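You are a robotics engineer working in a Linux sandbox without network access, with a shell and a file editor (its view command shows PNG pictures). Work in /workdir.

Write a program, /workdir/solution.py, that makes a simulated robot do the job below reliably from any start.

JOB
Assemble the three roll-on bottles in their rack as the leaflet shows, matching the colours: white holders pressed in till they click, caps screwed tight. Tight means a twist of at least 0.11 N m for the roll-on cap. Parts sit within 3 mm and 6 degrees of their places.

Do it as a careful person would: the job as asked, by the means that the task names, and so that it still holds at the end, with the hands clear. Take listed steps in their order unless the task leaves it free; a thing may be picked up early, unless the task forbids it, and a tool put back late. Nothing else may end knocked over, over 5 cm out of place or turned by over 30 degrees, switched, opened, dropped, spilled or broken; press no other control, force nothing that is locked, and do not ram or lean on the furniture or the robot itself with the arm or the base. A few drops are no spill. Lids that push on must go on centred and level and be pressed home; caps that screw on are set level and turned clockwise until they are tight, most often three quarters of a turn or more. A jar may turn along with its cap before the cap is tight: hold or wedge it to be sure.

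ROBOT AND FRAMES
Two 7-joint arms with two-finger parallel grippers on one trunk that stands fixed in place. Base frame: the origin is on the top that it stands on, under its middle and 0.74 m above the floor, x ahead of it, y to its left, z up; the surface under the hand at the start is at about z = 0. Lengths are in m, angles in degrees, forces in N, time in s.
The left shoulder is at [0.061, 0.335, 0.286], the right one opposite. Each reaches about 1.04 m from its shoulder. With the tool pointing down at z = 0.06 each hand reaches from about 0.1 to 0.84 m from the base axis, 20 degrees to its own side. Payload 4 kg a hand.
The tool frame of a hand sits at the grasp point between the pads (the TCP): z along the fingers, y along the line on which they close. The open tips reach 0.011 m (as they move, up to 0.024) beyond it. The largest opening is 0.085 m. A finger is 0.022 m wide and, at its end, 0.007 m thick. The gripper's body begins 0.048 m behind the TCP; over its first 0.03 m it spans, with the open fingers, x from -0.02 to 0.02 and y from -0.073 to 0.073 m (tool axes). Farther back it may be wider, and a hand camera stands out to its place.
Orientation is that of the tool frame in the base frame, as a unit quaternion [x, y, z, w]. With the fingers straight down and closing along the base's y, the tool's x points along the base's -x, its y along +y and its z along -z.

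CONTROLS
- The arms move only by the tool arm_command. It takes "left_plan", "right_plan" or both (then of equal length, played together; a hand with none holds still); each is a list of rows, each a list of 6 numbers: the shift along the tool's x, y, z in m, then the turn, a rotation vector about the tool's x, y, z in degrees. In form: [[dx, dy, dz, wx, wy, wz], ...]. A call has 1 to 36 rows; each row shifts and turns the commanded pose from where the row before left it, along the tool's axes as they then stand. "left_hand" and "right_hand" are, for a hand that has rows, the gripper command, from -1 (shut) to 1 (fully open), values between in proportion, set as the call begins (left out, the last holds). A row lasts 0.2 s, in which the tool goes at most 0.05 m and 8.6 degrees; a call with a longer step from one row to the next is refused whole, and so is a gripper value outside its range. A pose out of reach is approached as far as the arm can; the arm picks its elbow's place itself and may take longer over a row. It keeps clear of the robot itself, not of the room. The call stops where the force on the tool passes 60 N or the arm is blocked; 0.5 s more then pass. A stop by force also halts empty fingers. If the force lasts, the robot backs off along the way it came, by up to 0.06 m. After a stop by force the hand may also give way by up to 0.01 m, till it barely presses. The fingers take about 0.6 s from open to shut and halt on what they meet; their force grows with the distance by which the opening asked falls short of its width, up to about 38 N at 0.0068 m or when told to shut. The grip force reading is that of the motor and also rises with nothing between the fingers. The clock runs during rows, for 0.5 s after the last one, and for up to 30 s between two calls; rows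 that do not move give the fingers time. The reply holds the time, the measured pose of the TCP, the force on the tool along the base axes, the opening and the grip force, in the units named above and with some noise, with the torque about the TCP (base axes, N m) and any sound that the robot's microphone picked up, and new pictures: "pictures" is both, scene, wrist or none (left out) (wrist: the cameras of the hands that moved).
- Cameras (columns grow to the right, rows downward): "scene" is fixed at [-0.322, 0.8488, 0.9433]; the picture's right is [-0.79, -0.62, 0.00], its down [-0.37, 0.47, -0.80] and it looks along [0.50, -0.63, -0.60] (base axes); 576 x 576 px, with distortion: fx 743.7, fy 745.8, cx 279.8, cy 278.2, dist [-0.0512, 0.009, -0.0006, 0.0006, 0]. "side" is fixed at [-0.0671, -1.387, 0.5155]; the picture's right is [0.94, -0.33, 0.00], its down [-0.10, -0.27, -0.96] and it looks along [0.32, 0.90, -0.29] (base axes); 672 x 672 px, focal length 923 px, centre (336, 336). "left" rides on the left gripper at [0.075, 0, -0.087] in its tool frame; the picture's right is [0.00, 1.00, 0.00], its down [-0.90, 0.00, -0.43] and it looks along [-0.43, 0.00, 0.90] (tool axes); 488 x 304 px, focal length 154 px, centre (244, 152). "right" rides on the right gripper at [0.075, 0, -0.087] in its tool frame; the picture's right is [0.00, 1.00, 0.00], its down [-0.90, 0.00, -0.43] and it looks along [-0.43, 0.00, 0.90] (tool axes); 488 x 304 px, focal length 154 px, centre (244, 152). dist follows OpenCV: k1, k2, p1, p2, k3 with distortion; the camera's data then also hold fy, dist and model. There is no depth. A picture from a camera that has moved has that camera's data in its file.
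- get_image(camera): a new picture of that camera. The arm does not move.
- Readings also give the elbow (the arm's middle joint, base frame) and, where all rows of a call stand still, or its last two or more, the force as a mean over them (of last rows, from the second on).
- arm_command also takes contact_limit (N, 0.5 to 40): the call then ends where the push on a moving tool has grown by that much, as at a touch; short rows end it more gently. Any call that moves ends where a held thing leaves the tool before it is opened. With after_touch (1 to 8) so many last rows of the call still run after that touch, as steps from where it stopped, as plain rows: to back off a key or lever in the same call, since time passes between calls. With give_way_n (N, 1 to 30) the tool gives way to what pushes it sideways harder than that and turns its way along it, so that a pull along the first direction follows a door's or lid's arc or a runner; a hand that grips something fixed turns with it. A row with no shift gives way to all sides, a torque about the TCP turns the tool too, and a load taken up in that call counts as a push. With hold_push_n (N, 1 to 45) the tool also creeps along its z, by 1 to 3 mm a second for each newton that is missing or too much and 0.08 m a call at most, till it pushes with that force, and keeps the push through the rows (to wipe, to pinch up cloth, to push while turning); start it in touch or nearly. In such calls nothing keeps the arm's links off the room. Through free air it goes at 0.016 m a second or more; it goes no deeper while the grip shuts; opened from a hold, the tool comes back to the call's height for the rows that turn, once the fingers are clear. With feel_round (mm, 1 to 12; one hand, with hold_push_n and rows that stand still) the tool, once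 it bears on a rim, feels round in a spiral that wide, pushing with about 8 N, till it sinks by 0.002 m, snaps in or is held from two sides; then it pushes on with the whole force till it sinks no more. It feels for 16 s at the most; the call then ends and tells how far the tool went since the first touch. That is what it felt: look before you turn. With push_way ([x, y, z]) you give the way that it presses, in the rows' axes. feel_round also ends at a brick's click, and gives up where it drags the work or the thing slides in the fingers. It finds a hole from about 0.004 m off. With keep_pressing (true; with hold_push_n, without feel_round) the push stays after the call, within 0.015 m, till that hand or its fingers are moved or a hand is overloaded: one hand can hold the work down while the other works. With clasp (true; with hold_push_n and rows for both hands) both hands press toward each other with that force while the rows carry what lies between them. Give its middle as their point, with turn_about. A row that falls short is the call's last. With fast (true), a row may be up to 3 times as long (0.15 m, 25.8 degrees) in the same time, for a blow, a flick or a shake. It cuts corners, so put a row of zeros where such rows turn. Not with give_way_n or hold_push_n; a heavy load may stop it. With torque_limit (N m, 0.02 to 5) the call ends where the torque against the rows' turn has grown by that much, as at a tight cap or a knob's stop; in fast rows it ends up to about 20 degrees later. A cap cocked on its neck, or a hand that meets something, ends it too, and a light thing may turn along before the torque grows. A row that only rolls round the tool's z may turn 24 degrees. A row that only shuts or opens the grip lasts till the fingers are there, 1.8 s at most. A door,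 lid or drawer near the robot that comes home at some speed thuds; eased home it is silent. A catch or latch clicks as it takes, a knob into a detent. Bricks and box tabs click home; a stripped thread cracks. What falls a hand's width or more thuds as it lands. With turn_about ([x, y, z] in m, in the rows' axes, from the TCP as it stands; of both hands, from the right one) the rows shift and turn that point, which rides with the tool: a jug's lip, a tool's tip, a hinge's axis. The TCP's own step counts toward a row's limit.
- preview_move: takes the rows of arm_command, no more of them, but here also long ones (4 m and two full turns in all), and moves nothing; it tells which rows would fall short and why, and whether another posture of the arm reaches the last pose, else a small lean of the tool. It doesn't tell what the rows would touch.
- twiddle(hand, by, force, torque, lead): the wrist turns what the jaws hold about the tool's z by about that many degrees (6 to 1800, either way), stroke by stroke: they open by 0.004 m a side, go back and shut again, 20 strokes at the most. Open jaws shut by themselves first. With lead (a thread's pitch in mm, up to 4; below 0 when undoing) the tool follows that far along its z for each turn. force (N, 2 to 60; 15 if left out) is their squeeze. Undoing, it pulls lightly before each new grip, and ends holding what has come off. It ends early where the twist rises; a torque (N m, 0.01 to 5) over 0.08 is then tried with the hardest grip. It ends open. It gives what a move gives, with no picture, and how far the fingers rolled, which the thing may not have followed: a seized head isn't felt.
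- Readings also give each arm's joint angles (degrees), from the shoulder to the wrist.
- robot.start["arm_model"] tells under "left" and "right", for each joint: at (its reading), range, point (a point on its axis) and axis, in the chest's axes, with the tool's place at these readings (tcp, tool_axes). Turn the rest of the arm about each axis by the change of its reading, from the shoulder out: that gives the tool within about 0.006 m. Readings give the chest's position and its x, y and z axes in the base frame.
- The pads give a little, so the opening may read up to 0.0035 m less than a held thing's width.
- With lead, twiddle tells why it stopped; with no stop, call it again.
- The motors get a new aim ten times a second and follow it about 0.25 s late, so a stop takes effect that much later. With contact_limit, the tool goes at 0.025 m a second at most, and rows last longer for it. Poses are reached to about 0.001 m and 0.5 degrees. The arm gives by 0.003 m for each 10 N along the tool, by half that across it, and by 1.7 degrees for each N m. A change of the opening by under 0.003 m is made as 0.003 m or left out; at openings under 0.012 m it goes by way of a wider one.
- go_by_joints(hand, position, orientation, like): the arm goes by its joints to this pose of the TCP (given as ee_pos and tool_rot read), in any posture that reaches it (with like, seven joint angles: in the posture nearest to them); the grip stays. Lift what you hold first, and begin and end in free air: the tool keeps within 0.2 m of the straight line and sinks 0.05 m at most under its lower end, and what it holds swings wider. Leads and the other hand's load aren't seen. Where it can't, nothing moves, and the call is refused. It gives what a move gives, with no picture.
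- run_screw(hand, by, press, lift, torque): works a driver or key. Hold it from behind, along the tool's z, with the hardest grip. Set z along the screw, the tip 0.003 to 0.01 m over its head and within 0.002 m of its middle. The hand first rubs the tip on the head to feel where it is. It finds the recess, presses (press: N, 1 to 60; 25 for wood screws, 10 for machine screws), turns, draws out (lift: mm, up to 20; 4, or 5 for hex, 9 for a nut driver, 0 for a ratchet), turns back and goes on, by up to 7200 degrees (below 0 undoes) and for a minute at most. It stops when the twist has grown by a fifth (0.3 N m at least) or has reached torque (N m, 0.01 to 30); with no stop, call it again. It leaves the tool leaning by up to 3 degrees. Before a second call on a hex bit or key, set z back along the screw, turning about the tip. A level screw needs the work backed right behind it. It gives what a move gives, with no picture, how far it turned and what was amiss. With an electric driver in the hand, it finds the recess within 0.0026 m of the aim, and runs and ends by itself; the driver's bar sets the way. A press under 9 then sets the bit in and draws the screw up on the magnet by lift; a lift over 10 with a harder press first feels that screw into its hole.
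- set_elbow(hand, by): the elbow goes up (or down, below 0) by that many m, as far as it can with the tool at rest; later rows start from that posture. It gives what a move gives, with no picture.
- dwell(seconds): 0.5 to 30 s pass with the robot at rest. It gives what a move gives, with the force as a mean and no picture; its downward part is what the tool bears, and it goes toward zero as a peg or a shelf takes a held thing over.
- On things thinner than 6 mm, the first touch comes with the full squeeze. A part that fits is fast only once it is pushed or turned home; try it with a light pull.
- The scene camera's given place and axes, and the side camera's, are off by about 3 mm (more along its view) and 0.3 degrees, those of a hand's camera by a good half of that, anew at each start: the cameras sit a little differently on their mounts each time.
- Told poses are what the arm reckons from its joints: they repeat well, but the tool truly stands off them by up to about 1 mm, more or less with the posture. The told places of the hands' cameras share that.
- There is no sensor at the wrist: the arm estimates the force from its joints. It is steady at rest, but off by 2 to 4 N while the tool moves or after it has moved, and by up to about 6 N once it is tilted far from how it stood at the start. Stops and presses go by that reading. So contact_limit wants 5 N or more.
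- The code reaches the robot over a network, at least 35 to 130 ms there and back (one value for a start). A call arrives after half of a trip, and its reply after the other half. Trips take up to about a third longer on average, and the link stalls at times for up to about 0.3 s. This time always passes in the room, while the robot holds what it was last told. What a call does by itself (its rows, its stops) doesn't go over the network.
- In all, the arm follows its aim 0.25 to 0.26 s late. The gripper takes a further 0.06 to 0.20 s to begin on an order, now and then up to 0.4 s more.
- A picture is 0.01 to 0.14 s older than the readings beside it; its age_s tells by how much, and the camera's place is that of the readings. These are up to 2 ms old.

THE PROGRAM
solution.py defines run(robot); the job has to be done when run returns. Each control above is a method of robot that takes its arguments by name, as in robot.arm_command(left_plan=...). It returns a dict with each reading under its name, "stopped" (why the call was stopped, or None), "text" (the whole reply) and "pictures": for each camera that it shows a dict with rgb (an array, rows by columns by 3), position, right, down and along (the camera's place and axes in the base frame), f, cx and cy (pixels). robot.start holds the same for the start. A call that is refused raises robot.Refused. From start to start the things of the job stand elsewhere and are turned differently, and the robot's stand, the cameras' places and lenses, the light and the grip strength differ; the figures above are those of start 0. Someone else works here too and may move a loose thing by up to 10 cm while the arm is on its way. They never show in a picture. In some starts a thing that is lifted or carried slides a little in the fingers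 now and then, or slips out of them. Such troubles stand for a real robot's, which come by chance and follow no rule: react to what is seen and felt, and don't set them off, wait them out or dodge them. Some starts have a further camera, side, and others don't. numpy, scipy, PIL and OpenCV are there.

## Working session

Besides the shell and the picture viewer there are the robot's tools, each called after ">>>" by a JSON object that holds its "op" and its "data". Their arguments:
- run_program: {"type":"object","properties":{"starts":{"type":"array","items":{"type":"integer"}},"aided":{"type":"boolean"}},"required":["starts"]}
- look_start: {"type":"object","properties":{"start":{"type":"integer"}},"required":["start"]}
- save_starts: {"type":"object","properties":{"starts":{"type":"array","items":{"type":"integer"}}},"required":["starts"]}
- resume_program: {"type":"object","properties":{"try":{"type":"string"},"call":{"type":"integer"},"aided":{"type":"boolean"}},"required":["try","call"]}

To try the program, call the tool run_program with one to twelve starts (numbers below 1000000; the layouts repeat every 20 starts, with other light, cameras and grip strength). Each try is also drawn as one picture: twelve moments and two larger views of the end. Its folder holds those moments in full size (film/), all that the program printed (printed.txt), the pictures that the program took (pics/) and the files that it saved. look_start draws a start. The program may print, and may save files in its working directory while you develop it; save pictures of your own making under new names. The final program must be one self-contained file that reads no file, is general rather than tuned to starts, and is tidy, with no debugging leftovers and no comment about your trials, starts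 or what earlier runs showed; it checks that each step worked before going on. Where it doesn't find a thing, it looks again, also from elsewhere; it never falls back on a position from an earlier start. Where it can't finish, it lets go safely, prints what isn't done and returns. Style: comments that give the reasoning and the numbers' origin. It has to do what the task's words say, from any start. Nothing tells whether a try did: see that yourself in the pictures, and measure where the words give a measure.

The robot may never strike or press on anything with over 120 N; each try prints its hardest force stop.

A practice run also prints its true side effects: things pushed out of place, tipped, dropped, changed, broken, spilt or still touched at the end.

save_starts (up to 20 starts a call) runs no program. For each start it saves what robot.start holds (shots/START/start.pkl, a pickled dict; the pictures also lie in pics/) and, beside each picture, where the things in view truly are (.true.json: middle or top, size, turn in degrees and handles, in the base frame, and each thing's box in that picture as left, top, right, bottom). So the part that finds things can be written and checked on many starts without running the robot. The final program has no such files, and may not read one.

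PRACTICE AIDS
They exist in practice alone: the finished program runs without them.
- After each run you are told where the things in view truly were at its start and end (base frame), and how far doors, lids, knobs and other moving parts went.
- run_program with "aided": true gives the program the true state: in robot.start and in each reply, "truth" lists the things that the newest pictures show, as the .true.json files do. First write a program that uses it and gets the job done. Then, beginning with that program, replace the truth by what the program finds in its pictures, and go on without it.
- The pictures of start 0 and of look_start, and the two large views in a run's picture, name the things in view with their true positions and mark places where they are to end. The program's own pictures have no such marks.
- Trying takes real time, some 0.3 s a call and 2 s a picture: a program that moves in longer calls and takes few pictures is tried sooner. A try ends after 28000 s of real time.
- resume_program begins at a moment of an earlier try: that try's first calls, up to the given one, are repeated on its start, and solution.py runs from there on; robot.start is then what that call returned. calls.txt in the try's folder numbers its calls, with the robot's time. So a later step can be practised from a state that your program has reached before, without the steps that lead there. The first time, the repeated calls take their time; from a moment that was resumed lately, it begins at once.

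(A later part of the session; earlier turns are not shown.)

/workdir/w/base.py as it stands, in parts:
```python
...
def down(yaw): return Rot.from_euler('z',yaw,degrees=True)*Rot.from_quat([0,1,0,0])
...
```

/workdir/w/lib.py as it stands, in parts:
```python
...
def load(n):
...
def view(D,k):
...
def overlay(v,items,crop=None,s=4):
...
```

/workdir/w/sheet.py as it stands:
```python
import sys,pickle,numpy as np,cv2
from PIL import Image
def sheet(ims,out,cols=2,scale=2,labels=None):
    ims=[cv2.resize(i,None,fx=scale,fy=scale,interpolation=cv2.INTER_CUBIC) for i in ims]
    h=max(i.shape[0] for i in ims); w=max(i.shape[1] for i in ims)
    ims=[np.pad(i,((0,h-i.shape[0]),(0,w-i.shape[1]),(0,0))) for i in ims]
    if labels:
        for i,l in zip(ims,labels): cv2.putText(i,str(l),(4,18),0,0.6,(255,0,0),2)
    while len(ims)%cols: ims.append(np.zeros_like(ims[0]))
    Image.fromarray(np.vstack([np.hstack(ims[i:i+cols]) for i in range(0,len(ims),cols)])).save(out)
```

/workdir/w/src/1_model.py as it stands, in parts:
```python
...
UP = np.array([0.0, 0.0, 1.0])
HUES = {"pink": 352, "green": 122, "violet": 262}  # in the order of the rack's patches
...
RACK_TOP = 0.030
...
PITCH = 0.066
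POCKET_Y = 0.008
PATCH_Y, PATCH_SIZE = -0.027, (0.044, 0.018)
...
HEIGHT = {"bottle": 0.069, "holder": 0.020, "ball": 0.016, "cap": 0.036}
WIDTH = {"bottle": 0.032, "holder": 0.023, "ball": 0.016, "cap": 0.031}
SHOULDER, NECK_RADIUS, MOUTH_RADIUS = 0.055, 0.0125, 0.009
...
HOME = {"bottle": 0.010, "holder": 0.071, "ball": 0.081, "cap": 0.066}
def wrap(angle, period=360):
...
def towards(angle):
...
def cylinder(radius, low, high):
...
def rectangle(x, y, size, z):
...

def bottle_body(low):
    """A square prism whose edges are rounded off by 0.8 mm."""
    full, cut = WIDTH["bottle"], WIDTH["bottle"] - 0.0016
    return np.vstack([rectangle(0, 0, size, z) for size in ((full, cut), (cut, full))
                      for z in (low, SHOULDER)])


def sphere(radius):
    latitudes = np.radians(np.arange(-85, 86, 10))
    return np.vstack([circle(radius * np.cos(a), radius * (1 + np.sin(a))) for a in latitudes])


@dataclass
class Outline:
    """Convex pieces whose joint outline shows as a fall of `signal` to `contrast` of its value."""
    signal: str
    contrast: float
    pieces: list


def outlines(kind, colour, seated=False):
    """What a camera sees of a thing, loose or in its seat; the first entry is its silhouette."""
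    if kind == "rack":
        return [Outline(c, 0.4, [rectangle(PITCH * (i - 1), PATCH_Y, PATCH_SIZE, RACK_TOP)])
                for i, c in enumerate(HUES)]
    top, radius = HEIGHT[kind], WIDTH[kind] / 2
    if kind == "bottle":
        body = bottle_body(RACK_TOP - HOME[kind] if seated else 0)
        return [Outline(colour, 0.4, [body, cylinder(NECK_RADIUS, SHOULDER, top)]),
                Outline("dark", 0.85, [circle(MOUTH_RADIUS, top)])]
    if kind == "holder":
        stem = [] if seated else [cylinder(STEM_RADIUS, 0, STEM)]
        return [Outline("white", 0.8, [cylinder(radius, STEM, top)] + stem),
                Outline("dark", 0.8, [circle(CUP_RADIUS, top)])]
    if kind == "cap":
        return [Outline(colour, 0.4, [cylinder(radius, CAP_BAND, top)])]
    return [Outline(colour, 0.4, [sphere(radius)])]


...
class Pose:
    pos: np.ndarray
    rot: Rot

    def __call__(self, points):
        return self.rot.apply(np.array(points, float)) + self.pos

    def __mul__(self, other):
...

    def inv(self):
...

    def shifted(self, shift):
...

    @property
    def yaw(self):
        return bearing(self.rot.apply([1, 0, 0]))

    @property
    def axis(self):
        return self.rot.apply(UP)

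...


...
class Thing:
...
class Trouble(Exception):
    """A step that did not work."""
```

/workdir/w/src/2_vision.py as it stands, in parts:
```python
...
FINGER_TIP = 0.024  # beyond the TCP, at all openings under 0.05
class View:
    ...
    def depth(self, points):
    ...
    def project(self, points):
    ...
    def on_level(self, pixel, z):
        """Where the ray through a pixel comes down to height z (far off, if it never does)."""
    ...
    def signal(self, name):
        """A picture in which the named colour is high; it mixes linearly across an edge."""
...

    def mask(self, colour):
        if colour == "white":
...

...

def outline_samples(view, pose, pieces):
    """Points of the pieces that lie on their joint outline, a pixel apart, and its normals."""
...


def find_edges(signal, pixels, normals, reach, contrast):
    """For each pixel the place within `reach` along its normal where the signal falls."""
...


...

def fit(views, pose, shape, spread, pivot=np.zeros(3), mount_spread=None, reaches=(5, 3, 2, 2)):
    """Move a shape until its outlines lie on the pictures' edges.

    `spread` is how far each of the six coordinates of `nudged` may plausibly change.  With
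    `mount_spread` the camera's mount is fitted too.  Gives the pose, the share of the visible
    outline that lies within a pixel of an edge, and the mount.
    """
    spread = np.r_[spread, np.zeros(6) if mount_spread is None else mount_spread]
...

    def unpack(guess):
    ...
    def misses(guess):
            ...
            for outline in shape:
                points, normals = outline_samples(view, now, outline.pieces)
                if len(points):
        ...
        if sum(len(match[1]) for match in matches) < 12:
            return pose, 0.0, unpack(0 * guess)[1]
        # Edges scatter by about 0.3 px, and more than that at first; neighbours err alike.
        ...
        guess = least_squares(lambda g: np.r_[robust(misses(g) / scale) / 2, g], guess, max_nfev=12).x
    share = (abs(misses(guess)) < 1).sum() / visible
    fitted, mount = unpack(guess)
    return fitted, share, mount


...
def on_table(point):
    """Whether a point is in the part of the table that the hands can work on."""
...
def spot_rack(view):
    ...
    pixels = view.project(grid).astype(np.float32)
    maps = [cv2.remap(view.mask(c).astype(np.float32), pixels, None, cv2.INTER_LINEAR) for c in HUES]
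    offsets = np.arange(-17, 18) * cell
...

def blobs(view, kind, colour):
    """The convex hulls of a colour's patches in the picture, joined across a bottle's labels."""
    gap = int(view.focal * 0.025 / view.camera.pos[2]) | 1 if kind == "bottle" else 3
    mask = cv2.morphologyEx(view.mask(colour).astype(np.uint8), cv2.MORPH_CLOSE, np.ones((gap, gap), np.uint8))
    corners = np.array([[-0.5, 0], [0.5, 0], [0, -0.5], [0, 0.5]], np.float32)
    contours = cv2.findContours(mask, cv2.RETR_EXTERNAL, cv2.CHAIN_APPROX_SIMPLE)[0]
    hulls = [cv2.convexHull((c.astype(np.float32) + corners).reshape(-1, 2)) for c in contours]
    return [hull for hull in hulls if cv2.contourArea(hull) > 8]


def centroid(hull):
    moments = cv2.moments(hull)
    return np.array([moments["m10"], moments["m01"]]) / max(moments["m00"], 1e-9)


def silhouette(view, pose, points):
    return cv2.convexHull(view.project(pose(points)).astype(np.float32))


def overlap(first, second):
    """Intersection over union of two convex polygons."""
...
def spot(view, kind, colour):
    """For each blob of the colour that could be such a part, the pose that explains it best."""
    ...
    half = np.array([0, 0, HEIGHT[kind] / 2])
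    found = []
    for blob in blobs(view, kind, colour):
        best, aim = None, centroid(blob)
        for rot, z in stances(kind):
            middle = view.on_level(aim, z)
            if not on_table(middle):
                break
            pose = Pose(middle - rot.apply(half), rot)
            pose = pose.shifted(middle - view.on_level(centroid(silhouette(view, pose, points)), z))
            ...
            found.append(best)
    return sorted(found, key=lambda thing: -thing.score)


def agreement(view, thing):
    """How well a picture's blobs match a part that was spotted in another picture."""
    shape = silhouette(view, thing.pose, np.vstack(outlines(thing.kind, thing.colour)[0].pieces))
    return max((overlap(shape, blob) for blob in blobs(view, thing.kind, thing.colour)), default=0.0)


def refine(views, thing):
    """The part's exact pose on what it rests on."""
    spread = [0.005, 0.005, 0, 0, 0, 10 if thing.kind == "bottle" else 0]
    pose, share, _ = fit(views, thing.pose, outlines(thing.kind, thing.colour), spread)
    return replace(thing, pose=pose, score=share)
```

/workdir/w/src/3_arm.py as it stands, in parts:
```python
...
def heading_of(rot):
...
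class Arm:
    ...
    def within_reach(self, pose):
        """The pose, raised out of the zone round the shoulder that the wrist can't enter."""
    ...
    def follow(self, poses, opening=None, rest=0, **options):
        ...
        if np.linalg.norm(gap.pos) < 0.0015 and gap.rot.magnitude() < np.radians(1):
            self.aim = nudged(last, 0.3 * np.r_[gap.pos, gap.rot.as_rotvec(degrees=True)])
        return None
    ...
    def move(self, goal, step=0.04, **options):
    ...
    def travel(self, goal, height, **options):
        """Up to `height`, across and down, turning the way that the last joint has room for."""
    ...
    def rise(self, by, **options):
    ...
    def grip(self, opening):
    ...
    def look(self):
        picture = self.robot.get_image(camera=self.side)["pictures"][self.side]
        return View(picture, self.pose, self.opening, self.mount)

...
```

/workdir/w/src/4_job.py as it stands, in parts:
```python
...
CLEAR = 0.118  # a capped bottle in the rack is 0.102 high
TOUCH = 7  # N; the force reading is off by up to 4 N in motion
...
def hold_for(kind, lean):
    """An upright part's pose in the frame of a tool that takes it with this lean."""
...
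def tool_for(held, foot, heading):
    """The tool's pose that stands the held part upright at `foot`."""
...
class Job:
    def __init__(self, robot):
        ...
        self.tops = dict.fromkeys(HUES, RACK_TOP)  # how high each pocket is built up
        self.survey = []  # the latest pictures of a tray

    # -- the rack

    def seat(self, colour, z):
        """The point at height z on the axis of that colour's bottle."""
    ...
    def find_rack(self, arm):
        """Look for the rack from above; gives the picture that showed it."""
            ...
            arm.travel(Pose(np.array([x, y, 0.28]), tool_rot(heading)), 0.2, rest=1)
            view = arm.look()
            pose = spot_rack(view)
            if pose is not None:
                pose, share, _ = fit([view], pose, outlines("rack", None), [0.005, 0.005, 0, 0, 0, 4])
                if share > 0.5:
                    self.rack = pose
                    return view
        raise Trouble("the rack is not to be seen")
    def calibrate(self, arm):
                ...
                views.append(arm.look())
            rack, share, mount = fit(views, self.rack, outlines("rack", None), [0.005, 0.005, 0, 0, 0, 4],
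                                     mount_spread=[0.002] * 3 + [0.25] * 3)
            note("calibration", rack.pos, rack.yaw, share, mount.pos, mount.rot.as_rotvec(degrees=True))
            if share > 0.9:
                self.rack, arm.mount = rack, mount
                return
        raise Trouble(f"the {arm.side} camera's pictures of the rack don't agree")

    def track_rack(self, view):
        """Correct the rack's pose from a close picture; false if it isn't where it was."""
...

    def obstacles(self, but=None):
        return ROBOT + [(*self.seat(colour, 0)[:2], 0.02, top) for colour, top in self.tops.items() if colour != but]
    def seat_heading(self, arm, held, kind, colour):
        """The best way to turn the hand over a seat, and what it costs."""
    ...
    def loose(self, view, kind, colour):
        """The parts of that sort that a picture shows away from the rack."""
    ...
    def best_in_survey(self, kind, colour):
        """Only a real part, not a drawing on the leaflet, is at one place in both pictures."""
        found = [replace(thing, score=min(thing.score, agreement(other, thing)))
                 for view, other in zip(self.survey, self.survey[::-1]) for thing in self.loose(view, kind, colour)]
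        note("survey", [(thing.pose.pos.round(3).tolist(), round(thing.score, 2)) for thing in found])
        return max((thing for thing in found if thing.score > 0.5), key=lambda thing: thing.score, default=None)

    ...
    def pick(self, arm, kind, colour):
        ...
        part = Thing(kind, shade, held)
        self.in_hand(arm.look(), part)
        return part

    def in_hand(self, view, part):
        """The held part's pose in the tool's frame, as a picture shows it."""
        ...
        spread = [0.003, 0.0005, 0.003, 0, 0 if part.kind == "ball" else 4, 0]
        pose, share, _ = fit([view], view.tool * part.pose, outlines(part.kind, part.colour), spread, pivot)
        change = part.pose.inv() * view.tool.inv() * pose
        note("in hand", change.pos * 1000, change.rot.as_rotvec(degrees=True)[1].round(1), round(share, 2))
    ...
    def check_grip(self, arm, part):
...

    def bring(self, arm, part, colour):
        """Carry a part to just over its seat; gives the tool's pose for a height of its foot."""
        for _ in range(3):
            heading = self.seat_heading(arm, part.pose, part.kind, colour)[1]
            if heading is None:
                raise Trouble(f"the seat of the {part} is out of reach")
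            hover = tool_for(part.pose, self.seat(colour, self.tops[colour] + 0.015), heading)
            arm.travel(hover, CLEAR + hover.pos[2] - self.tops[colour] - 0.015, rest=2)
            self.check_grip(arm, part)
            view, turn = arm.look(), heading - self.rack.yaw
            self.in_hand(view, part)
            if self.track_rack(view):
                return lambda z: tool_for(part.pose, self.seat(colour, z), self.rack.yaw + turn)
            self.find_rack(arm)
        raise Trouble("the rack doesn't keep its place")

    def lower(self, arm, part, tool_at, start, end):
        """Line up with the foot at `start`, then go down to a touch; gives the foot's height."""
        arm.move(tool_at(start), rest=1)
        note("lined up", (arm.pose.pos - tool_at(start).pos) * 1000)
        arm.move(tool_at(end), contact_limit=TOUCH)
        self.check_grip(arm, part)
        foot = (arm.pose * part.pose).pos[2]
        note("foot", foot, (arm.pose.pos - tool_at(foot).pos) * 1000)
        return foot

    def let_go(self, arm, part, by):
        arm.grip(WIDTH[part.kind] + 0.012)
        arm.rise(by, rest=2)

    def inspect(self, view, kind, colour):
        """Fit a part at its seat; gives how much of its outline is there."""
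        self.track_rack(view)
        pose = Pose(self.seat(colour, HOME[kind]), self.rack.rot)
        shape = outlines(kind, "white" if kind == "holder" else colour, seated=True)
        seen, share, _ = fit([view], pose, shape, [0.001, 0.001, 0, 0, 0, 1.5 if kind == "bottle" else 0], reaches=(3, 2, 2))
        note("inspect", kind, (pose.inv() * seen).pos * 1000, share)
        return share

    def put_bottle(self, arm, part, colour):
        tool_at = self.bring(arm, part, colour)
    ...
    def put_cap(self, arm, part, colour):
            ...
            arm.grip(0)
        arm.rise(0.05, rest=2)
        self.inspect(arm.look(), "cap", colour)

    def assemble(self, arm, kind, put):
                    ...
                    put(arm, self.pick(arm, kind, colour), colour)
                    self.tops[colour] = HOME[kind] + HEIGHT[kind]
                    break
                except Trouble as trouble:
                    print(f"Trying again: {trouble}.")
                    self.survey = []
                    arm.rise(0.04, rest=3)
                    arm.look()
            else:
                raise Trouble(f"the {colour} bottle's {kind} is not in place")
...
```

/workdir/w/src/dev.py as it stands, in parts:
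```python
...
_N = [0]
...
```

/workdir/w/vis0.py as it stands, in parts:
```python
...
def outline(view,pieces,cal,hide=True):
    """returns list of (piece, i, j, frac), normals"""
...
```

```bash
cd /workdir; for d in $(ls -d runs/* | tail -2); do echo $d; grep -E "^  #|^[A-Za-z]|heard|reach" $d/printed.txt | grep -v "# survey\|# close" | sed 's/\([0-9]\.[0-9][0-9][0-9][0-9]\)[0-9]*/\1/g; s/  */ /g; s/ q\[[^]]*\]//' | cut -c1-150 | head -150; done
```

```text
runs/010_start1
 25.5 r [141.3 -37.2 120.8] h34.3 l0.1 w85.2 g0.1 F[-0.5, 0.9, -1.3] T0.14 right hand out of reach, approached as far as the arm can: row 1
 34.5 r [141.2 -36.9 119.6] h194.8 l0.3 w85.2 g0.0 F[0.1, -1.0, -1.2] T0.05 right hand out of reach, approached as far as the arm can: row 1
 # calibration [ 0.14 -0.0391 0. ] 68.9799 1.0 [ 0.0021 0.0007 -0.0003] [-0.0845 -0.0966 -0.1391]
 53.2 l [142.4 -39.1 122.2] h162.1 l0.3 w85.2 g0.1 F[1.1, -0.8, -0.9] T-0.05 left hand out of reach, approached as far as the arm can: row 1
 # calibration [ 0.1406 -0.038 0. ] 69.3293 1.0 [-0.0007 0.0004 0.0022] [-0.127 -0.0046 -0.2039]
 # ===== bottle pink
 70.5 l [347.9 410.4 268.9] h0.1 l0.3 w85.2 g0.2 F[-0.5, 0.3, -1.3] T-0.04 left hand out of reach, approached as far as the arm can: row 1
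 78.0 l [423.7 406.8 123.7] h79.9 l0.2 w50.4 g0.1 F[1.2, -1.4, -1.3] T0.06 left hand out of reach, approached as far as the arm can: row 1
 # in hand [-1.3752 0.1833 -0.2796] 1.2 0.85
 # in hand [-2.675 0.3966 -1.3524] 1.0 0.83
 # rack [-0.5021 0.0008 0. ] 0.1611 1.0
 # lined up [-0.8553 -0.0889 0.1994]
 # foot 0.0099 [ 0.4447 -0.2889 -0.0011]
 # rack [0.0553 0.1423 0. ] -0.1187 1.0
 # inspect bottle [ 0.4808 -0.1994 0. ] 0.9629
 # ===== bottle green
 # in hand [-1.3409 -0.0186 -0.518 ] 1.3 0.9
 # in hand [-3.4985 0.5717 -1.0067] 1.4 0.84
 # rack [ 0.3701 -0.3107 0. ] -0.0421 1.0
 # lined up [-0.3683 0.4512 0.4034]
 # foot 0.0099 [ 0.7317 -0.0488 -0.0001]
 # rack [0.0249 0.204 0. ] 0.0719 1.0
 # inspect bottle [-0.0392 -0.0008 0. ] 0.8989
 # ===== bottle violet
 # in hand [-1.7866 0.3561 -0.4585] 1.2 0.9
 # in hand [-3.8527 -0.4454 -0.0912] 1.3 0.76
 # rack [-0.0179 -0.3143 0. ] -0.1054 1.0
 # lined up [ 0.125 0.2636 -0.1 ]
 # foot 0.0099 [ 0.125 -1.7364 0. ]
 # rack [0.1131 0.203 0. ] -0.0045 1.0
 # inspect bottle [-0.3161 -0.2466 0. ] 0.7606
 # ===== holder pink
Trying again: the white holder is not where it was.
 # ===== holder pink
Trying again: the white holder is not where it was.
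 # ===== holder pink
Trying again: the white holder is not where it was.
 # ===== holder pink
Trying again: the white holder is not where it was.
Not done: the pink bottle's holder is not in place.
real 342 cpu 7
runs/010_start7
 30.3 r [215.2 194.6 121.1] h33.6 l0.2 w85.1 g0.2 F[0.4, -0.2, 0.0] T-0.08 right hand out of reach, approached as far as the arm can: row 1
 35.9 r [214. 195.3 120.1] h113.4 l0.2 w85.1 g0.1 F[0.7, -0.3, 0.7] T-0.03 right hand out of reach, approached as far as the arm can: row 1
 # calibration [0.2124 0.1968 0. ] -148.9760 1.0 [-0.0007 0.0018 -0.0022] [-0.0621 0.0168 -0.0569]
 # calibration [0.2114 0.195 0. ] -149.1023 1.0 [-0.0005 -0.0005 -0.0002] [-0.0451 0.0908 0.0204]
 # ===== bottle pink
 # in hand [0.3921 0.8309 2.2829] 0.8 0.89
 # in hand [-0.798 -0.3346 -0.7231] 1.4 0.87
 # rack [-0.5007 -0.1203 0. ] -0.1164 0.9012
 # lined up [ 0.0759 0.2038 -0.205 ]
 # foot 0.0099 [-0.1241 0.2038 0.0022]
 # rack [0.0901 0.1195 0. ] -0.1395 1.0
 # inspect bottle [-1.0987 0.4466 0. ] 0.9947
 # ===== bottle green
 # in hand [-2.5286 0.5515 0.1966] 4.0 0.93
 # in hand [-2.9216 -0.3403 -1.1331] 3.0 0.81
 # rack [-0.3468 0.4411 0. ] -0.0043 0.9453
 # lined up [ 0.6374 -1.0219 -1.0107]
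 # foot 0.0101 [-0.2626 -0.4219 0.0084]
 # rack [ 0.663 -0.2605 0. ] 0.3434 1.0
 # inspect bottle [-0.1199 -0.6544 0. ] 0.7614
 # ===== bottle violet
 # in hand [-1.1826 0.6581 1.1179] 2.8 0.94
 # in hand [-1.8646 -0.4597 -0.4672] 3.5 0.83
 # rack [2.6963 3.2486 0. ] -0.9022 0.3463
 # in hand [-1.1286 -0.6592 -0.1591] 2.6 0.79
 # rack [2.2335 2.7527 0. ] -0.6223 0.3762
 # in hand [-1.1189 -0.6849 -0.186 ] 2.6 0.76
 # rack [2.0695 3.1593 0. ] -0.7713 0.3546
Trying again: the rack doesn't keep its place.
 # ===== bottle violet
 152.1 l [350.1 410.1 269.6] h-0.0 l0.3 w85.1 g0.0 F[0.0, -0.6, 0.0] T0.06 heard: thud, thud
 161.8 l [ 354.2 -193.7 179.1] h225.5 l5.7 w50.4 g0.1 F[0.5, -0.3, 0.3] T0.04 left hand out of reach, approached as far as the arm can: row 18 (row 18
Trying again: the violet bottle is not where it was.
 # ===== bottle violet
 177.9 l [ 353.7 -191.5 179.9] h226.6 l6.2 w50.4 g0.2 F[2.2, -0.1, 0.3] T-0.05 left hand out of reach, approached as far as the arm can: row 18 (row 1
 179.6 l [ 353.4 -191.6 179.9] h226.7 l6.0 w50.4 g0.1 F[2.1, -0.4, -1.8] T0.13 left hand out of reach, approached as far as the arm can: row 1
Trying again: the violet bottle is not where it was.
 # ===== bottle violet
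 195.9 l [ 352.4 -193.6 179.1] h224.0 l5.8 w50.4 g0.1 F[0.9, 1.4, -0.9] T0.1 left hand out of reach, approached as far as the arm can: row 18 (row 18:
Trying again: the violet bottle is not where it was.
Not done: the violet bottle's bottle is not in place.
real 374 cpu 11
```

```bash
cd /workdir/w; sed -i "s#^def rundir(n).*#def rundir(n): return (glob.glob(f'/workdir/runs/{int(n):03d}_*') if isinstance(n,int) else glob.glob('/workdir/runs/%03d_start%d'%tuple(n)))[0]#" lib.py; cat >> lib.py <<'E'
def note(*a): print('  #',*a)
E
grep -E "view|in hand|# rack|=====" ../runs/010_start1/printed.txt | tr -d '\n' | sed 's/\([0-9]\.[0-9]\)[0-9]*/\1/g; s/  */ /g' | cut -c1-900; echo;  grep -B2 "2.6963" ../runs/010_start7/printed.txt | cut -c1-80
python3 - <<'E'
from lib import *
D=load((10,1)); ims=[]
for k in (14,15):
    v=view(D,k); part=Thing('bottle','pink',hold_for('bottle',0))
    p=Job.in_hand(None,v,part)
    ims.append(overlay(v,[(v.tool*part.pose,outlines('bottle','pink'))],(110,240,184,304),4))
    ims.append(overlay(v,[(v.tool*p.pose,outlines('bottle','pink'))],(110,240,184,304),4))
v=view(D,35); ims.append(cv2.resize(v.raw[100:230,184:304],None,fx=4,fy=4)); ims.append(cv2.resize(np.dstack([v.mask('white').astype(np.uint8)*255]*3)[100:230,184:304],None,fx=4,fy=4))
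D=load((10,7)); v=view(D,26); ims.append(cv2.resize(v.raw[:260,124:364],None,fx=2,fy=2))
sheet(ims,'z.png',4,1)
E
```

```text
 [view 1 right] [view 2 right] [view 3 right] [view 4 right] [view 5 right] [view 6 left] [view 7 left] [view 8 left] [view 9 left] [view 10 left] # ===== bottle pink [view 11 left] [view 12 left] [view 13 left] [view 14 left] # in hand [-1.3 0.1 -0.2] 1.2 0.8 [view 15 left] # in hand [-2.6 0.3 -1.3] 1.0 0.8 # rack [-0.5 0.0 0. ] 0.1 1.0 [view 16 left] # rack [0.0 0.1 0. ] -0.1 1.0 # ===== bottle green [view 17 left] [view 18 left] # in hand [-1.3 -0.0 -0.5 ] 1.3 0.9 [view 19 left] # in hand [-3.4 0.5 -1.0] 1.4 0.8 # rack [ 0.3 -0.3 0. ] -0.0 1.0 [view 20 left] # rack [0.0 0.2 0. ] 0.0 1.0 # ===== bottle violet [view 21 left] [view 22 left] # in hand [-1.7 0.3 -0.4] 1.2 0.9 [view 23 left] # in hand [-3.8 -0.4 -0.0] 1.3 0.7 # rack [-0.0 -0.3 0. ] -0.1 1.0 [view 24 left] # rack [0.1 0.2 0. ] -0.0 1.0 # ===== holder pink [view 25 left] [view 26 left] [view 27 left] # ===== holder pink [view

    [view 23 left]
  # in hand [-1.8646 -0.4597 -0.4672] 3.5 0.83
  # rack [2.6963 3.2486 0.    ] -0.902214638074696 0.3463414634146341
  # in hand [-1.259   0.1834 -0.2806] 1.2 0.85
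  # in hand [-2.565   0.3947 -1.3694] 1.0 0.83
```

View /workdir/w/z.png

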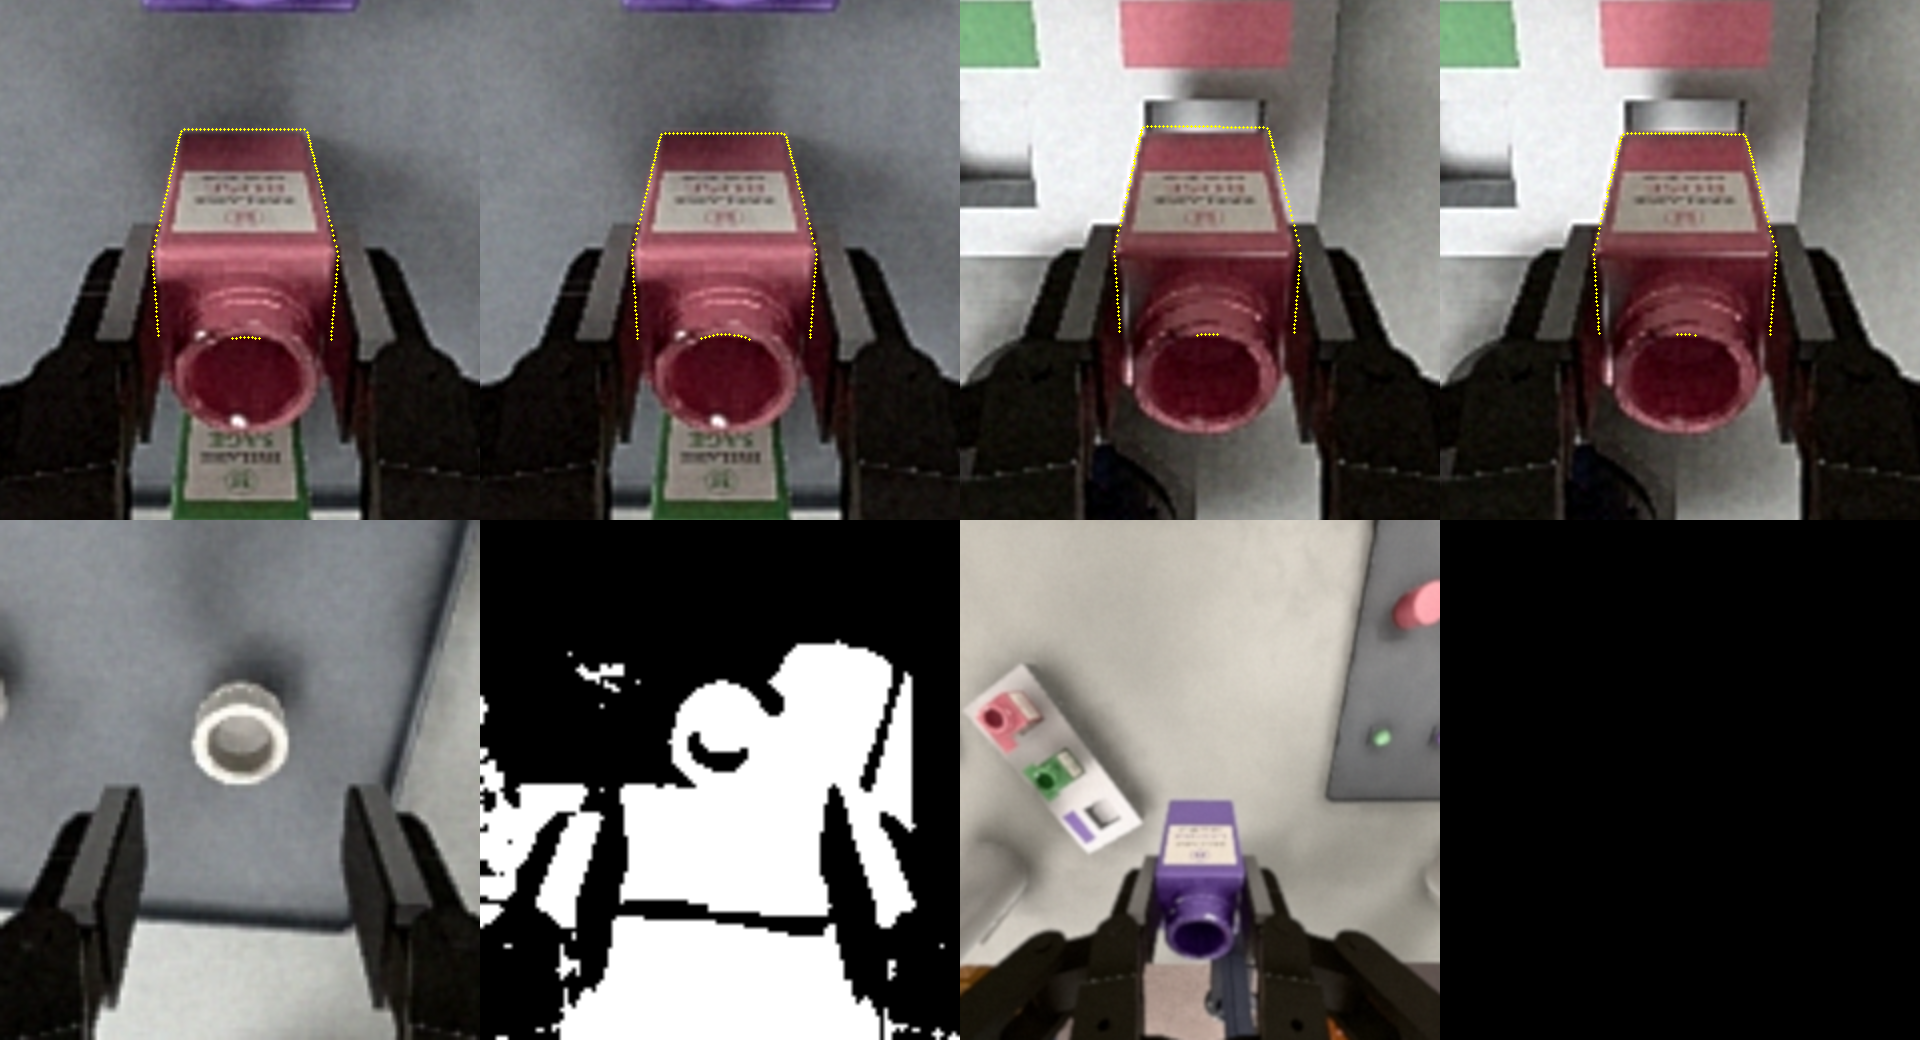

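```bash
cd /workdir/w; python3 - <<'E'
s=open('src/1_model.py').read()
a=s.index('def bottle_body'); b=s.index('def sphere')
s=s[:a]+'''def bottle_body(low):
    """A square prism whose edges are rounded off, as if cut back by 0.8 mm."""
    cut = 0.0008
    full, less = WIDTH["bottle"], WIDTH["bottle"] - 2 * cut
    sides = [rectangle(0, 0, size, z) for size in ((full, less), (less, full)) for z in (low + cut, SHOULDER - cut)]
    return np.vstack(sides + [rectangle(0, 0, (less, less), z) for z in (low, SHOULDER)])


'''+s[b:]
open('src/1_model.py','w').write(s)

s=open('src/2_vision.py').read()
a=s.index('    def mask(self'); b=s.index('def outline_samples')
s=s[:a]+'''    def masks(self, colour):
        """Where the colour is.  White is only lighter than its ground, so it has many levels."""
        if colour == "white":
            light = cv2.GaussianBlur(self.signal("white"), (0, 0), 0.6)
            return [light > level for level in np.geomspace(70, 235, 10)]
        off_hue = wrap(np.degrees(np.angle(self.chroma)) - HUES[colour])
        return [(abs(off_hue) < 32) & (abs(self.chroma) > 8 + 0.13 * self.rgb.max(2))]

    def shows(self, points, cover=()):
        """Which points are in the picture, and behind neither the gripper nor a shape of `cover`."""
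        pixels = self.project(points)
        size = np.array(self.rgb.shape[1::-1])
        seen = (self.depth(points) > 0.02) & (pixels > 3).all(1) & (pixels < size - 4).all(1)
        for shape in cover:
            seen &= Polygon(self.project(shape)).distance(pixels) > 3
        to_tool = self.tool.inv()
        eye = to_tool(self.camera.pos)
        rays = to_tool(points) - eye
        inner = self.opening / 2 + 0.0025
        tip = FINGER_TIP + 0.001 if self.opening < 0.07 else 0.015
        # Boxes round the palm, and round each side's finger and links.
        boxes = [np.array([[-0.025, -0.08, -0.1], [0.025, 0.08, -0.046]])]
        for side in (-1, 1):
            boxes.append(np.array([[-0.013, side * inner, -0.05], [0.013, side * (inner + 0.016), tip]]))
            boxes.append(np.array([[-0.02, side * inner, -0.05], [0.02, side * 0.08, tip - 0.04]]))
        for box in boxes:
            cuts = (box - eye)[:, None] / np.where(rays == 0, 1e-9, rays)
            enter, leave = cuts.min(0).max(1), cuts.max(0).min(1)
            seen &= ~((enter < leave) & (enter < 1))
        return seen


class Polygon:
    """The convex hull of some pixels."""

    def __init__(self, pixels):
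        self.index = cv2.convexHull(pixels.astype(np.float32), returnPoints=False)[:, 0]
        self.corners = pixels[self.index]
        sides = np.roll(self.corners, -1, 0) - self.corners
        self.lengths = np.linalg.norm(sides, axis=1) + 1e-9
        self.normals = sides[:, ::-1] * [1, -1] / self.lengths[:, None]

    def distance(self, pixels):
        """How far pixels lie beyond its sides; below 0 inside."""
        return ((pixels[:, None] - self.corners) * self.normals).sum(2).max(1)


'''+s[b:]
a=s.index('def outline_samples'); b=s.index('def find_edges')
s=s[:a]+'''def outline_samples(view, pose, pieces, cover=()):
    """Points of the pieces that lie on their joint outline, a pixel apart, and its normals."""
    polygons = [Polygon(view.project(pose(piece))) for piece in pieces]
    points, normals = [], []
    for piece, polygon in zip(pieces, polygons):
        corners, ends = piece[polygon.index], np.cumsum(polygon.lengths)
        along = np.arange(0, min(ends[-1], 2000))
        side = np.searchsorted(ends, along)
        rest, length = ends[side] - along, polygon.lengths[side]
        share = (rest / length)[:, None]
        samples = corners[side] * share + np.roll(corners, -1, 0)[side] * (1 - share)
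        keep = view.shows(pose(samples), cover)
        if len(corners) == 4:  # blur rounds a rectangle's corners off
            keep &= np.minimum(rest, length - rest) > 2.5
        beyond = view.project(pose(samples)) + 1.5 * polygon.normals[side]
        for other in polygons:
            if other is not polygon:
                keep &= other.distance(beyond) > 0
        points.append(samples[keep])
        normals.append(polygon.normals[side][keep])
    return np.vstack(points), np.vstack(normals)


'''+s[b:]
s=s.replace('''def fit(views, pose, shape, spread, pivot=np.zeros(3), mount_spread=None, reaches=(5, 3, 2, 2)):''','''@dataclass
class Fit:
    pose: Pose
    mount: Pose
    matched: int  # pixels of outline that lie within a pixel of an edge
    share: float  # the same as a share of the visible outline


def fit(views, pose, shape, spread, pivot=np.zeros(3), mount_spread=None, cover=(), reaches=(5, 3, 2, 2)):''')
s=s.replace('''the camera's mount is fitted too.  Gives the pose, the share of the visible
    outline that lies within a pixel of an edge, and the mount.
''','''the camera's mount is fitted too.  Edges are sought within `reaches` pixels.
''')
s=s.replace("outline_samples(view, now, outline.pieces)","outline_samples(view, now, outline.pieces, cover)")
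s=s.replace("return pose, 0.0, unpack(0 * guess)[1]","return Fit(*unpack(0 * guess), 0, 0.0)")
s=s.replace('''    share = (abs(misses(guess)) < 1).sum() / visible
    fitted, mount = unpack(guess)
    return fitted, share, mount
''','''    matched = int((abs(misses(guess)) < 1).sum())
    return Fit(*unpack(guess), matched, matched / visible)
''')
s=s.replace("view.mask(c).astype","view.masks(c)[0].astype")
a=s.index('def blobs('); b=s.index('def centroid')
s=s[:a]+'''def blobs(view, kind, colour):
    """The convex hulls of a colour's patches that are about the size of such a part."""
    # A bottle's patches are joined across its labels.
    gap = int(view.focal * 0.025 / view.camera.pos[2]) | 1 if kind == "bottle" else 3
    corners = np.array([[-0.5, 0], [0.5, 0], [0, -0.5], [0, 0.5]], np.float32)
    hulls = []
    for mask in view.masks(colour):
        mask = cv2.morphologyEx(mask.astype(np.uint8), cv2.MORPH_CLOSE, np.ones((gap, gap), np.uint8))
        for contour in cv2.findContours(mask, cv2.RETR_LIST, cv2.CHAIN_APPROX_SIMPLE)[0]:
            if cv2.contourArea(contour, oriented=True) < 0:  # not a hole
                hull = cv2.convexHull((contour.astype(np.float32) + corners).reshape(-1, 2))
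                place = view.on_level(centroid(hull), HEIGHT[kind] / 2)
                size = cv2.contourArea(hull) * (view.depth(place) / view.focal / WIDTH[kind]) ** 2
                if on_table(place) and 0.35 < size < 7:
                    hulls.append(hull)
    return hulls


'''+s[b:]
s=s.replace('''            if not on_table(middle):
                break
''','')
s=s.replace('''    return sorted(found, key=lambda thing: -thing.score)
''','''    distinct = []
    for thing in sorted(found, key=lambda thing: -thing.score):
        if all(np.linalg.norm(thing.middle - other.middle) > 0.012 for other in distinct):
            distinct.append(thing)
    return distinct
''')
s=s.replace('''def agreement(view, thing):
    """How well a picture's blobs match a part that was spotted in another picture."""
    shape = silhouette(view, thing.pose, np.vstack(outlines(thing.kind, thing.colour)[0].pieces))
    return max((overlap(shape, blob) for blob in blobs(view, thing.kind, thing.colour)), default=0.0)
''','''def agreement(view, hulls, thing):
    """How well a picture's blobs match a part that was spotted in another picture."""
    shape = silhouette(view, thing.pose, thing.points)
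    return max((overlap(shape, hull) for hull in hulls), default=0.0)
''')
s=s.replace('''    pose, share, _ = fit(views, thing.pose, outlines(thing.kind, thing.colour), spread)
    return replace(thing, pose=pose, score=share)''','''    found = fit(views, thing.pose, outlines(thing.kind, thing.colour), spread)
    return replace(thing, pose=found.pose, score=found.share)''')
open('src/2_vision.py','w').write(s)
s=open('src/1_model.py').read()
s=s.replace('''    @property
    def middle(self):''','''    @property
    def points(self):
        """Its surface, in its own frame."""
        return np.vstack(outlines(self.kind, self.colour)[0].pieces)

    @property
    def middle(self):''')
open('src/1_model.py','w').write(s)

s=open('src/3_arm.py').read()
s=s.replace("0.3 * np.r_[gap.pos","0.5 * np.r_[gap.pos")
open('src/3_arm.py','w').write(s)

s=open('src/4_job.py').read()
s=s.replace('''                pose, share, _ = fit([view], pose, outlines("rack", None), [0.005, 0.005, 0, 0, 0, 4])
                if share > 0.5:
                    self.rack = pose
''','''                found = fit([view], pose, outlines("rack", None), [0.005, 0.005, 0, 0, 0, 4], cover=self.stacks(pose))
                if found.share > 0.6:
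                    self.rack = found.pose
''')
s=s.replace('''            rack, share, mount = fit(views, self.rack, outlines("rack", None), [0.005, 0.005, 0, 0, 0, 4],
                                     mount_spread=[0.002] * 3 + [0.25] * 3)
            note("calibration", rack.pos, rack.yaw, share, mount.pos, mount.rot.as_rotvec(degrees=True))
            if share > 0.9:
                self.rack, arm.mount = rack, mount
''','''            found = fit(views, self.rack, outlines("rack", None), [0.005, 0.005, 0, 0, 0, 4],
                        mount_spread=[0.002] * 3 + [0.25] * 3)
            note("calibration", found.pose.pos, found.pose.yaw, found.share, found.mount.pos, found.mount.rot.as_rotvec(degrees=True))
            if found.share > 0.9:
                self.rack, arm.mount = found.pose, found.mount
''')
a=s.index('    def track_rack'); b=s.index('    def obstacles')
s=s[:a]+'''    def stacks(self, rack):
        """Cylinders round what stands in the pockets of a rack at that pose."""
        return [rack(cylinder(0.021, RACK_TOP, top) + [PITCH * (i - 1), POCKET_Y, 0])
                for i, top in enumerate(self.tops.values()) if top > RACK_TOP]

    def track_rack(self, view, held=None):
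        """Correct the rack's pose from a close picture; false if it doesn't show the rack there."""
        cover = self.stacks(self.rack) + ([view.tool(held.pose(held.points))] if held else [])
        found = fit([view], self.rack, outlines("rack", None), [0.003, 0.003, 0, 0, 0, 1.5], cover=cover)
        note("rack", (found.pose.pos - self.rack.pos) * 1000, wrap(found.pose.yaw - self.rack.yaw), found.share, found.matched)
        good = found.share > 0.75 and found.matched > 80
        if good:
            self.rack = found.pose
        return good

    def look_over_rack(self, arm, held=None):
        """Measure the rack from straight above its patches, where nothing hides them."""
        for _ in range(3):
            rot = arm.aim.rot
            above = self.rack([0, PATCH_Y, 0.27]) + towards(heading_of(rot)) * 0.02
            pose = arm.within_reach(Pose(above - rot.apply([0.075, 0, -0.087]), rot))
            arm.travel(pose, pose.pos[2], rest=2)
            view = arm.look()
            if self.track_rack(view, held):
                return view
            self.find_rack(arm)
        raise Trouble("the rack doesn't keep its place")

'''+s[b:]
s=s.replace('''        found = [replace(thing, score=min(thing.score, agreement(other, thing)))
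                 for view, other in zip(self.survey, self.survey[::-1]) for thing in self.loose(view, kind, colour)]
''','''        found = []
        for view, other in zip(self.survey, self.survey[::-1]):
            hulls = blobs(other, kind, colour)
            found += [replace(thing, score=min(thing.score, agreement(other, hulls, thing)))
                      for thing in self.loose(view, kind, colour)]
''')
s=s.replace('round(thing.score, 2)) for thing in found])','round(thing.score, 2)) for thing in found if thing.score > 0.4])')
s=s.replace('''        if kind == "holder":
            self.survey = []
''','')
s=s.replace('''        return max((thing for thing in found if thing.score > 0.5), key''','''        found = [thing for thing in found if all(np.linalg.norm(thing.middle - gone) > 0.02 for gone in self.taken)]
        return max((thing for thing in found if thing.score > 0.5), key''')
s=s.replace('''            self.survey = []
            for pose in pair:''','''            self.survey, self.taken = [], []
            for pose in pair:''')
s=s.replace('''        self.survey = []  # the latest pictures of a tray
''','''        self.survey = []  # the latest pictures of a tray
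        self.taken = []  # where parts were picked up since then
        self.carried = None  # the part in the hand, with the tool's pose where it was picked up
''')
s=s.replace('''        self.in_hand(arm.look(), part)
        return part''','''        self.taken.append(thing.middle)
        self.carried = part, tool
        self.in_hand(arm.look(), part)
        return part''')
s=s.replace('''        pose, share, _ = fit([view], view.tool * part.pose, outlines(part.kind, part.colour), spread, pivot)
''','''        found = fit([view], view.tool * part.pose, outlines(part.kind, part.colour), spread, pivot)
        pose, share = found.pose, found.share
''')
a=s.index('    def bring'); b=s.index('    def let_go')
s=s[:a]+'''    def bring(self, arm, part, colour):
        """Carry a part to just over its seat; gives the tool's pose for a height of its foot."""
        hover, measured = self.tops[colour] + 0.015, None
        for _ in range(4):
            heading = self.seat_heading(arm, part.pose, part.kind, colour)[1]
            if heading is None:
                raise Trouble(f"the seat of the {part} is out of reach")
            tool = tool_for(part.pose, self.seat(colour, hover), heading)
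            arm.travel(tool, CLEAR + tool.pos[2] - hover, rest=2)
            self.check_grip(arm, part)
            view, turn = arm.look(), heading - self.rack.yaw
            self.in_hand(view, part)
            if self.track_rack(view, part) or measured is self.rack:
                return lambda z: tool_for(part.pose, self.seat(colour, z), self.rack.yaw + turn)
            self.look_over_rack(arm, part)
            measured = self.rack
        raise Trouble("the rack doesn't keep its place")

    def lower(self, arm, part, tool_at, start, end):
        """Line up with the foot at `start`, then go down to a touch; gives the foot's height."""
        # Moves of under 1 mm are not made, so each correction goes with a step down.
        for above in (0.006, 0.003, 0, 0.003, 0):
            goal = tool_at(start + above)
            arm.move(goal, rest=1)
            if not above and np.linalg.norm((arm.pose.pos - goal.pos)[:2]) < 0.0005:
                break
        note("lined up", (arm.pose.pos - tool_at(start).pos) * 1000)
        arm.move(tool_at(end), contact_limit=TOUCH)
        self.check_grip(arm, part)
        foot = (arm.pose * part.pose).pos[2]
        note("foot", foot, (arm.pose.pos - tool_at(foot).pos) * 1000)
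        return foot

    def put_back(self, arm):
        """Stand whatever is still in the hand where it came from."""
        if self.carried is not None:
            part, tool = self.carried
            if arm.opening > WIDTH[part.kind] - 0.005:
                arm.travel(tool.shifted(UP * 0.02), CLEAR + tool.pos[2])
                arm.move(tool.shifted(UP * -0.003), contact_limit=TOUCH)
            self.let_go(arm, part, 0.05)

'''+s[b:]
s=s.replace('''        arm.grip(WIDTH[part.kind] + 0.012)
        arm.rise(by, rest=2)''','''        arm.grip(WIDTH[part.kind] + 0.012)
        self.carried = None
        arm.rise(by, rest=2)''')
s=s.replace('''        seen, share, _ = fit([view], pose, shape, [0.001, 0.001, 0, 0, 0, 1.5 if kind == "bottle" else 0], reaches=(3, 2, 2))
''','''        found = fit([view], pose, shape, [0.001, 0.001, 0, 0, 0, 1.5 if kind == "bottle" else 0], reaches=(3, 2, 2))
        seen, share = found.pose, found.share
''')
s=s.replace('''        self.track_rack(view)
        pose = Pose''','''        self.tops[colour] = HOME[kind] + HEIGHT[kind]
        self.track_rack(view)
        pose = Pose''')
s=s.replace('''        arm.rise(0.05, rest=2)
        self.inspect(arm.look(), "cap"''','''        self.carried = None
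        arm.rise(0.05, rest=2)
        self.inspect(arm.look(), "cap"''')
s=s.replace('''                    arm.rise(0.04, rest=3)
                    arm.look()
''','''                    arm.look()
                    self.put_back(arm)
''')
open('src/4_job.py','w').write(s)

s=open('src/dev.py').read()
s=s.replace('''    picture = self.robot.get_image(camera=self.side)["pictures"][self.side]
''','''    reply = self.robot.get_image(camera=self.side)
    picture = reply["pictures"][self.side]
    _truth(self, reply)
''')
s+='''
_last = {}
def _truth(arm, reply):
    """aided runs only: log what truly is in the hand, and tilted things"""
    T = reply.get("truth") or []
    with open("truth.pkl", "ab") as f: pickle.dump((_N[0] + 1, T), f)
    for t in T:
        local = arm.pose.inv()(t["centre"])
        if np.linalg.norm(local - [0, 0, 0.02]) < 0.02 or t["tilt"] > 3 and "ball" != t["name"][-4:]:
            print("  @", t["name"], t["centre"], "tool", (local * 1000).round(1), "tilt", t["tilt"], "yaw", t["yaw"])
'''
open('src/dev.py','w').write(s)
E
python3 - <<'E'
from lib import *
import time
for run,ks in(((10,1),(14,15,18,19,22,23)),(6,(13,14))):
  D=load(run)
  for k,c in zip(ks,('pink','pink','green','green','violet','violet') if run!=6 else ('green',)*2):
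    Job.in_hand(None,view(D,k),Thing('bottle',c,hold_for('bottle',0)))
D=load(6)
for kind,c,ks,z in(('holder','white',(18,19,20),.0337),('ball','green',(24,25),.0297),('cap','green',(29,30,31),.0387)):
    print(kind)
    for k in ks: Job.in_hand(None,view(D,k),Thing(kind,c,Pose(np.array([0,0,z]),hold_for(kind,0).rot)))
D=load((10,1))
for k in(25,26,27,31,35):
    v=view(D,k); t=time.time(); print(k,[(x.pose.pos[:2].round(3).tolist(),round(x.score,2),round(refine([v],x).score,2)) for x in spot(v,'holder','white')[:6]],round(time.time()-t,2))
E
```

```text
  # in hand [-1.0116  0.1141 -0.6041] 0.9 0.76
  # in hand [-2.1455  0.4295 -0.9941] 0.9 0.74
  # in hand [-1.7087 -0.0415 -1.7686] 0.7 0.71
  # in hand [-3.7263  0.6897 -1.7022] 1.2 0.73
  # in hand [-1.2187  0.3312 -0.4612] 1.0 0.78
  # in hand [-3.4942 -0.4452  0.1974] 2.1 0.58
  # in hand [-1.3284  0.6608 -1.0612] 0.7 0.72
  # in hand [-3.4497  0.8533 -2.2246] 0.8 0.76
holder
  # in hand [-1.1302  0.8053 -0.6353] 2.8 0.81
  # in hand [-0.4021  0.5729  1.8096] 4.3 0.6
  # in hand [-1.2725  0.6093  2.5902] 4.7 0.85
ball
  # in hand [-1.0645 -0.7679 -0.9554] 0.0 0.93
  # in hand [-1.7232  0.5171 -1.9402] 0.0 0.93
cap
  # in hand [-1.4128 -1.01   -0.4569] 5.7 0.93
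  # in hand [-0.8226  0.8642  1.7661] 9.0 0.84
  # in hand [-0.2009  0.5734  1.6488] 8.1 0.68
25 [([0.294, 0.347], 0.85, 0.94), ([0.3, 0.421], 0.77, 0.95), ([0.305, 0.499], 0.68, 0.28), ([0.188, 0.514], 0.66, 0.0), ([0.323, 0.326], 0.59, 0.0), ([0.219, 0.44], 0.45, 0.0)] 0.17
26 [([0.309, 0.492], 0.93, 0.95), ([0.302, 0.419], 0.87, 0.98), ([0.264, 0.42], 0.83, 0.1), ([0.293, 0.343], 0.7, 0.71), ([0.086, 0.678], 0.61, 0.25)] 0.23
27 [([0.302, 0.419], 0.92, 0.85), ([0.309, 0.491], 0.91, 0.92), ([0.294, 0.346], 0.87, 0.56), ([0.091, 0.151], 0.52, 0.0)] 0.16
31 [([0.31, 0.491], 0.94, 0.96), ([0.303, 0.419], 0.92, 0.99), ([0.294, 0.343], 0.73, 0.71), ([0.085, 0.68], 0.66, 0.41)] 0.19
35 [([0.302, 0.42], 0.93, 0.89), ([0.293, 0.347], 0.8, 0.97), ([0.307, 0.499], 0.6, 0.28), ([0.184, 0.513], 0.48, 0.0)] 0.16
```

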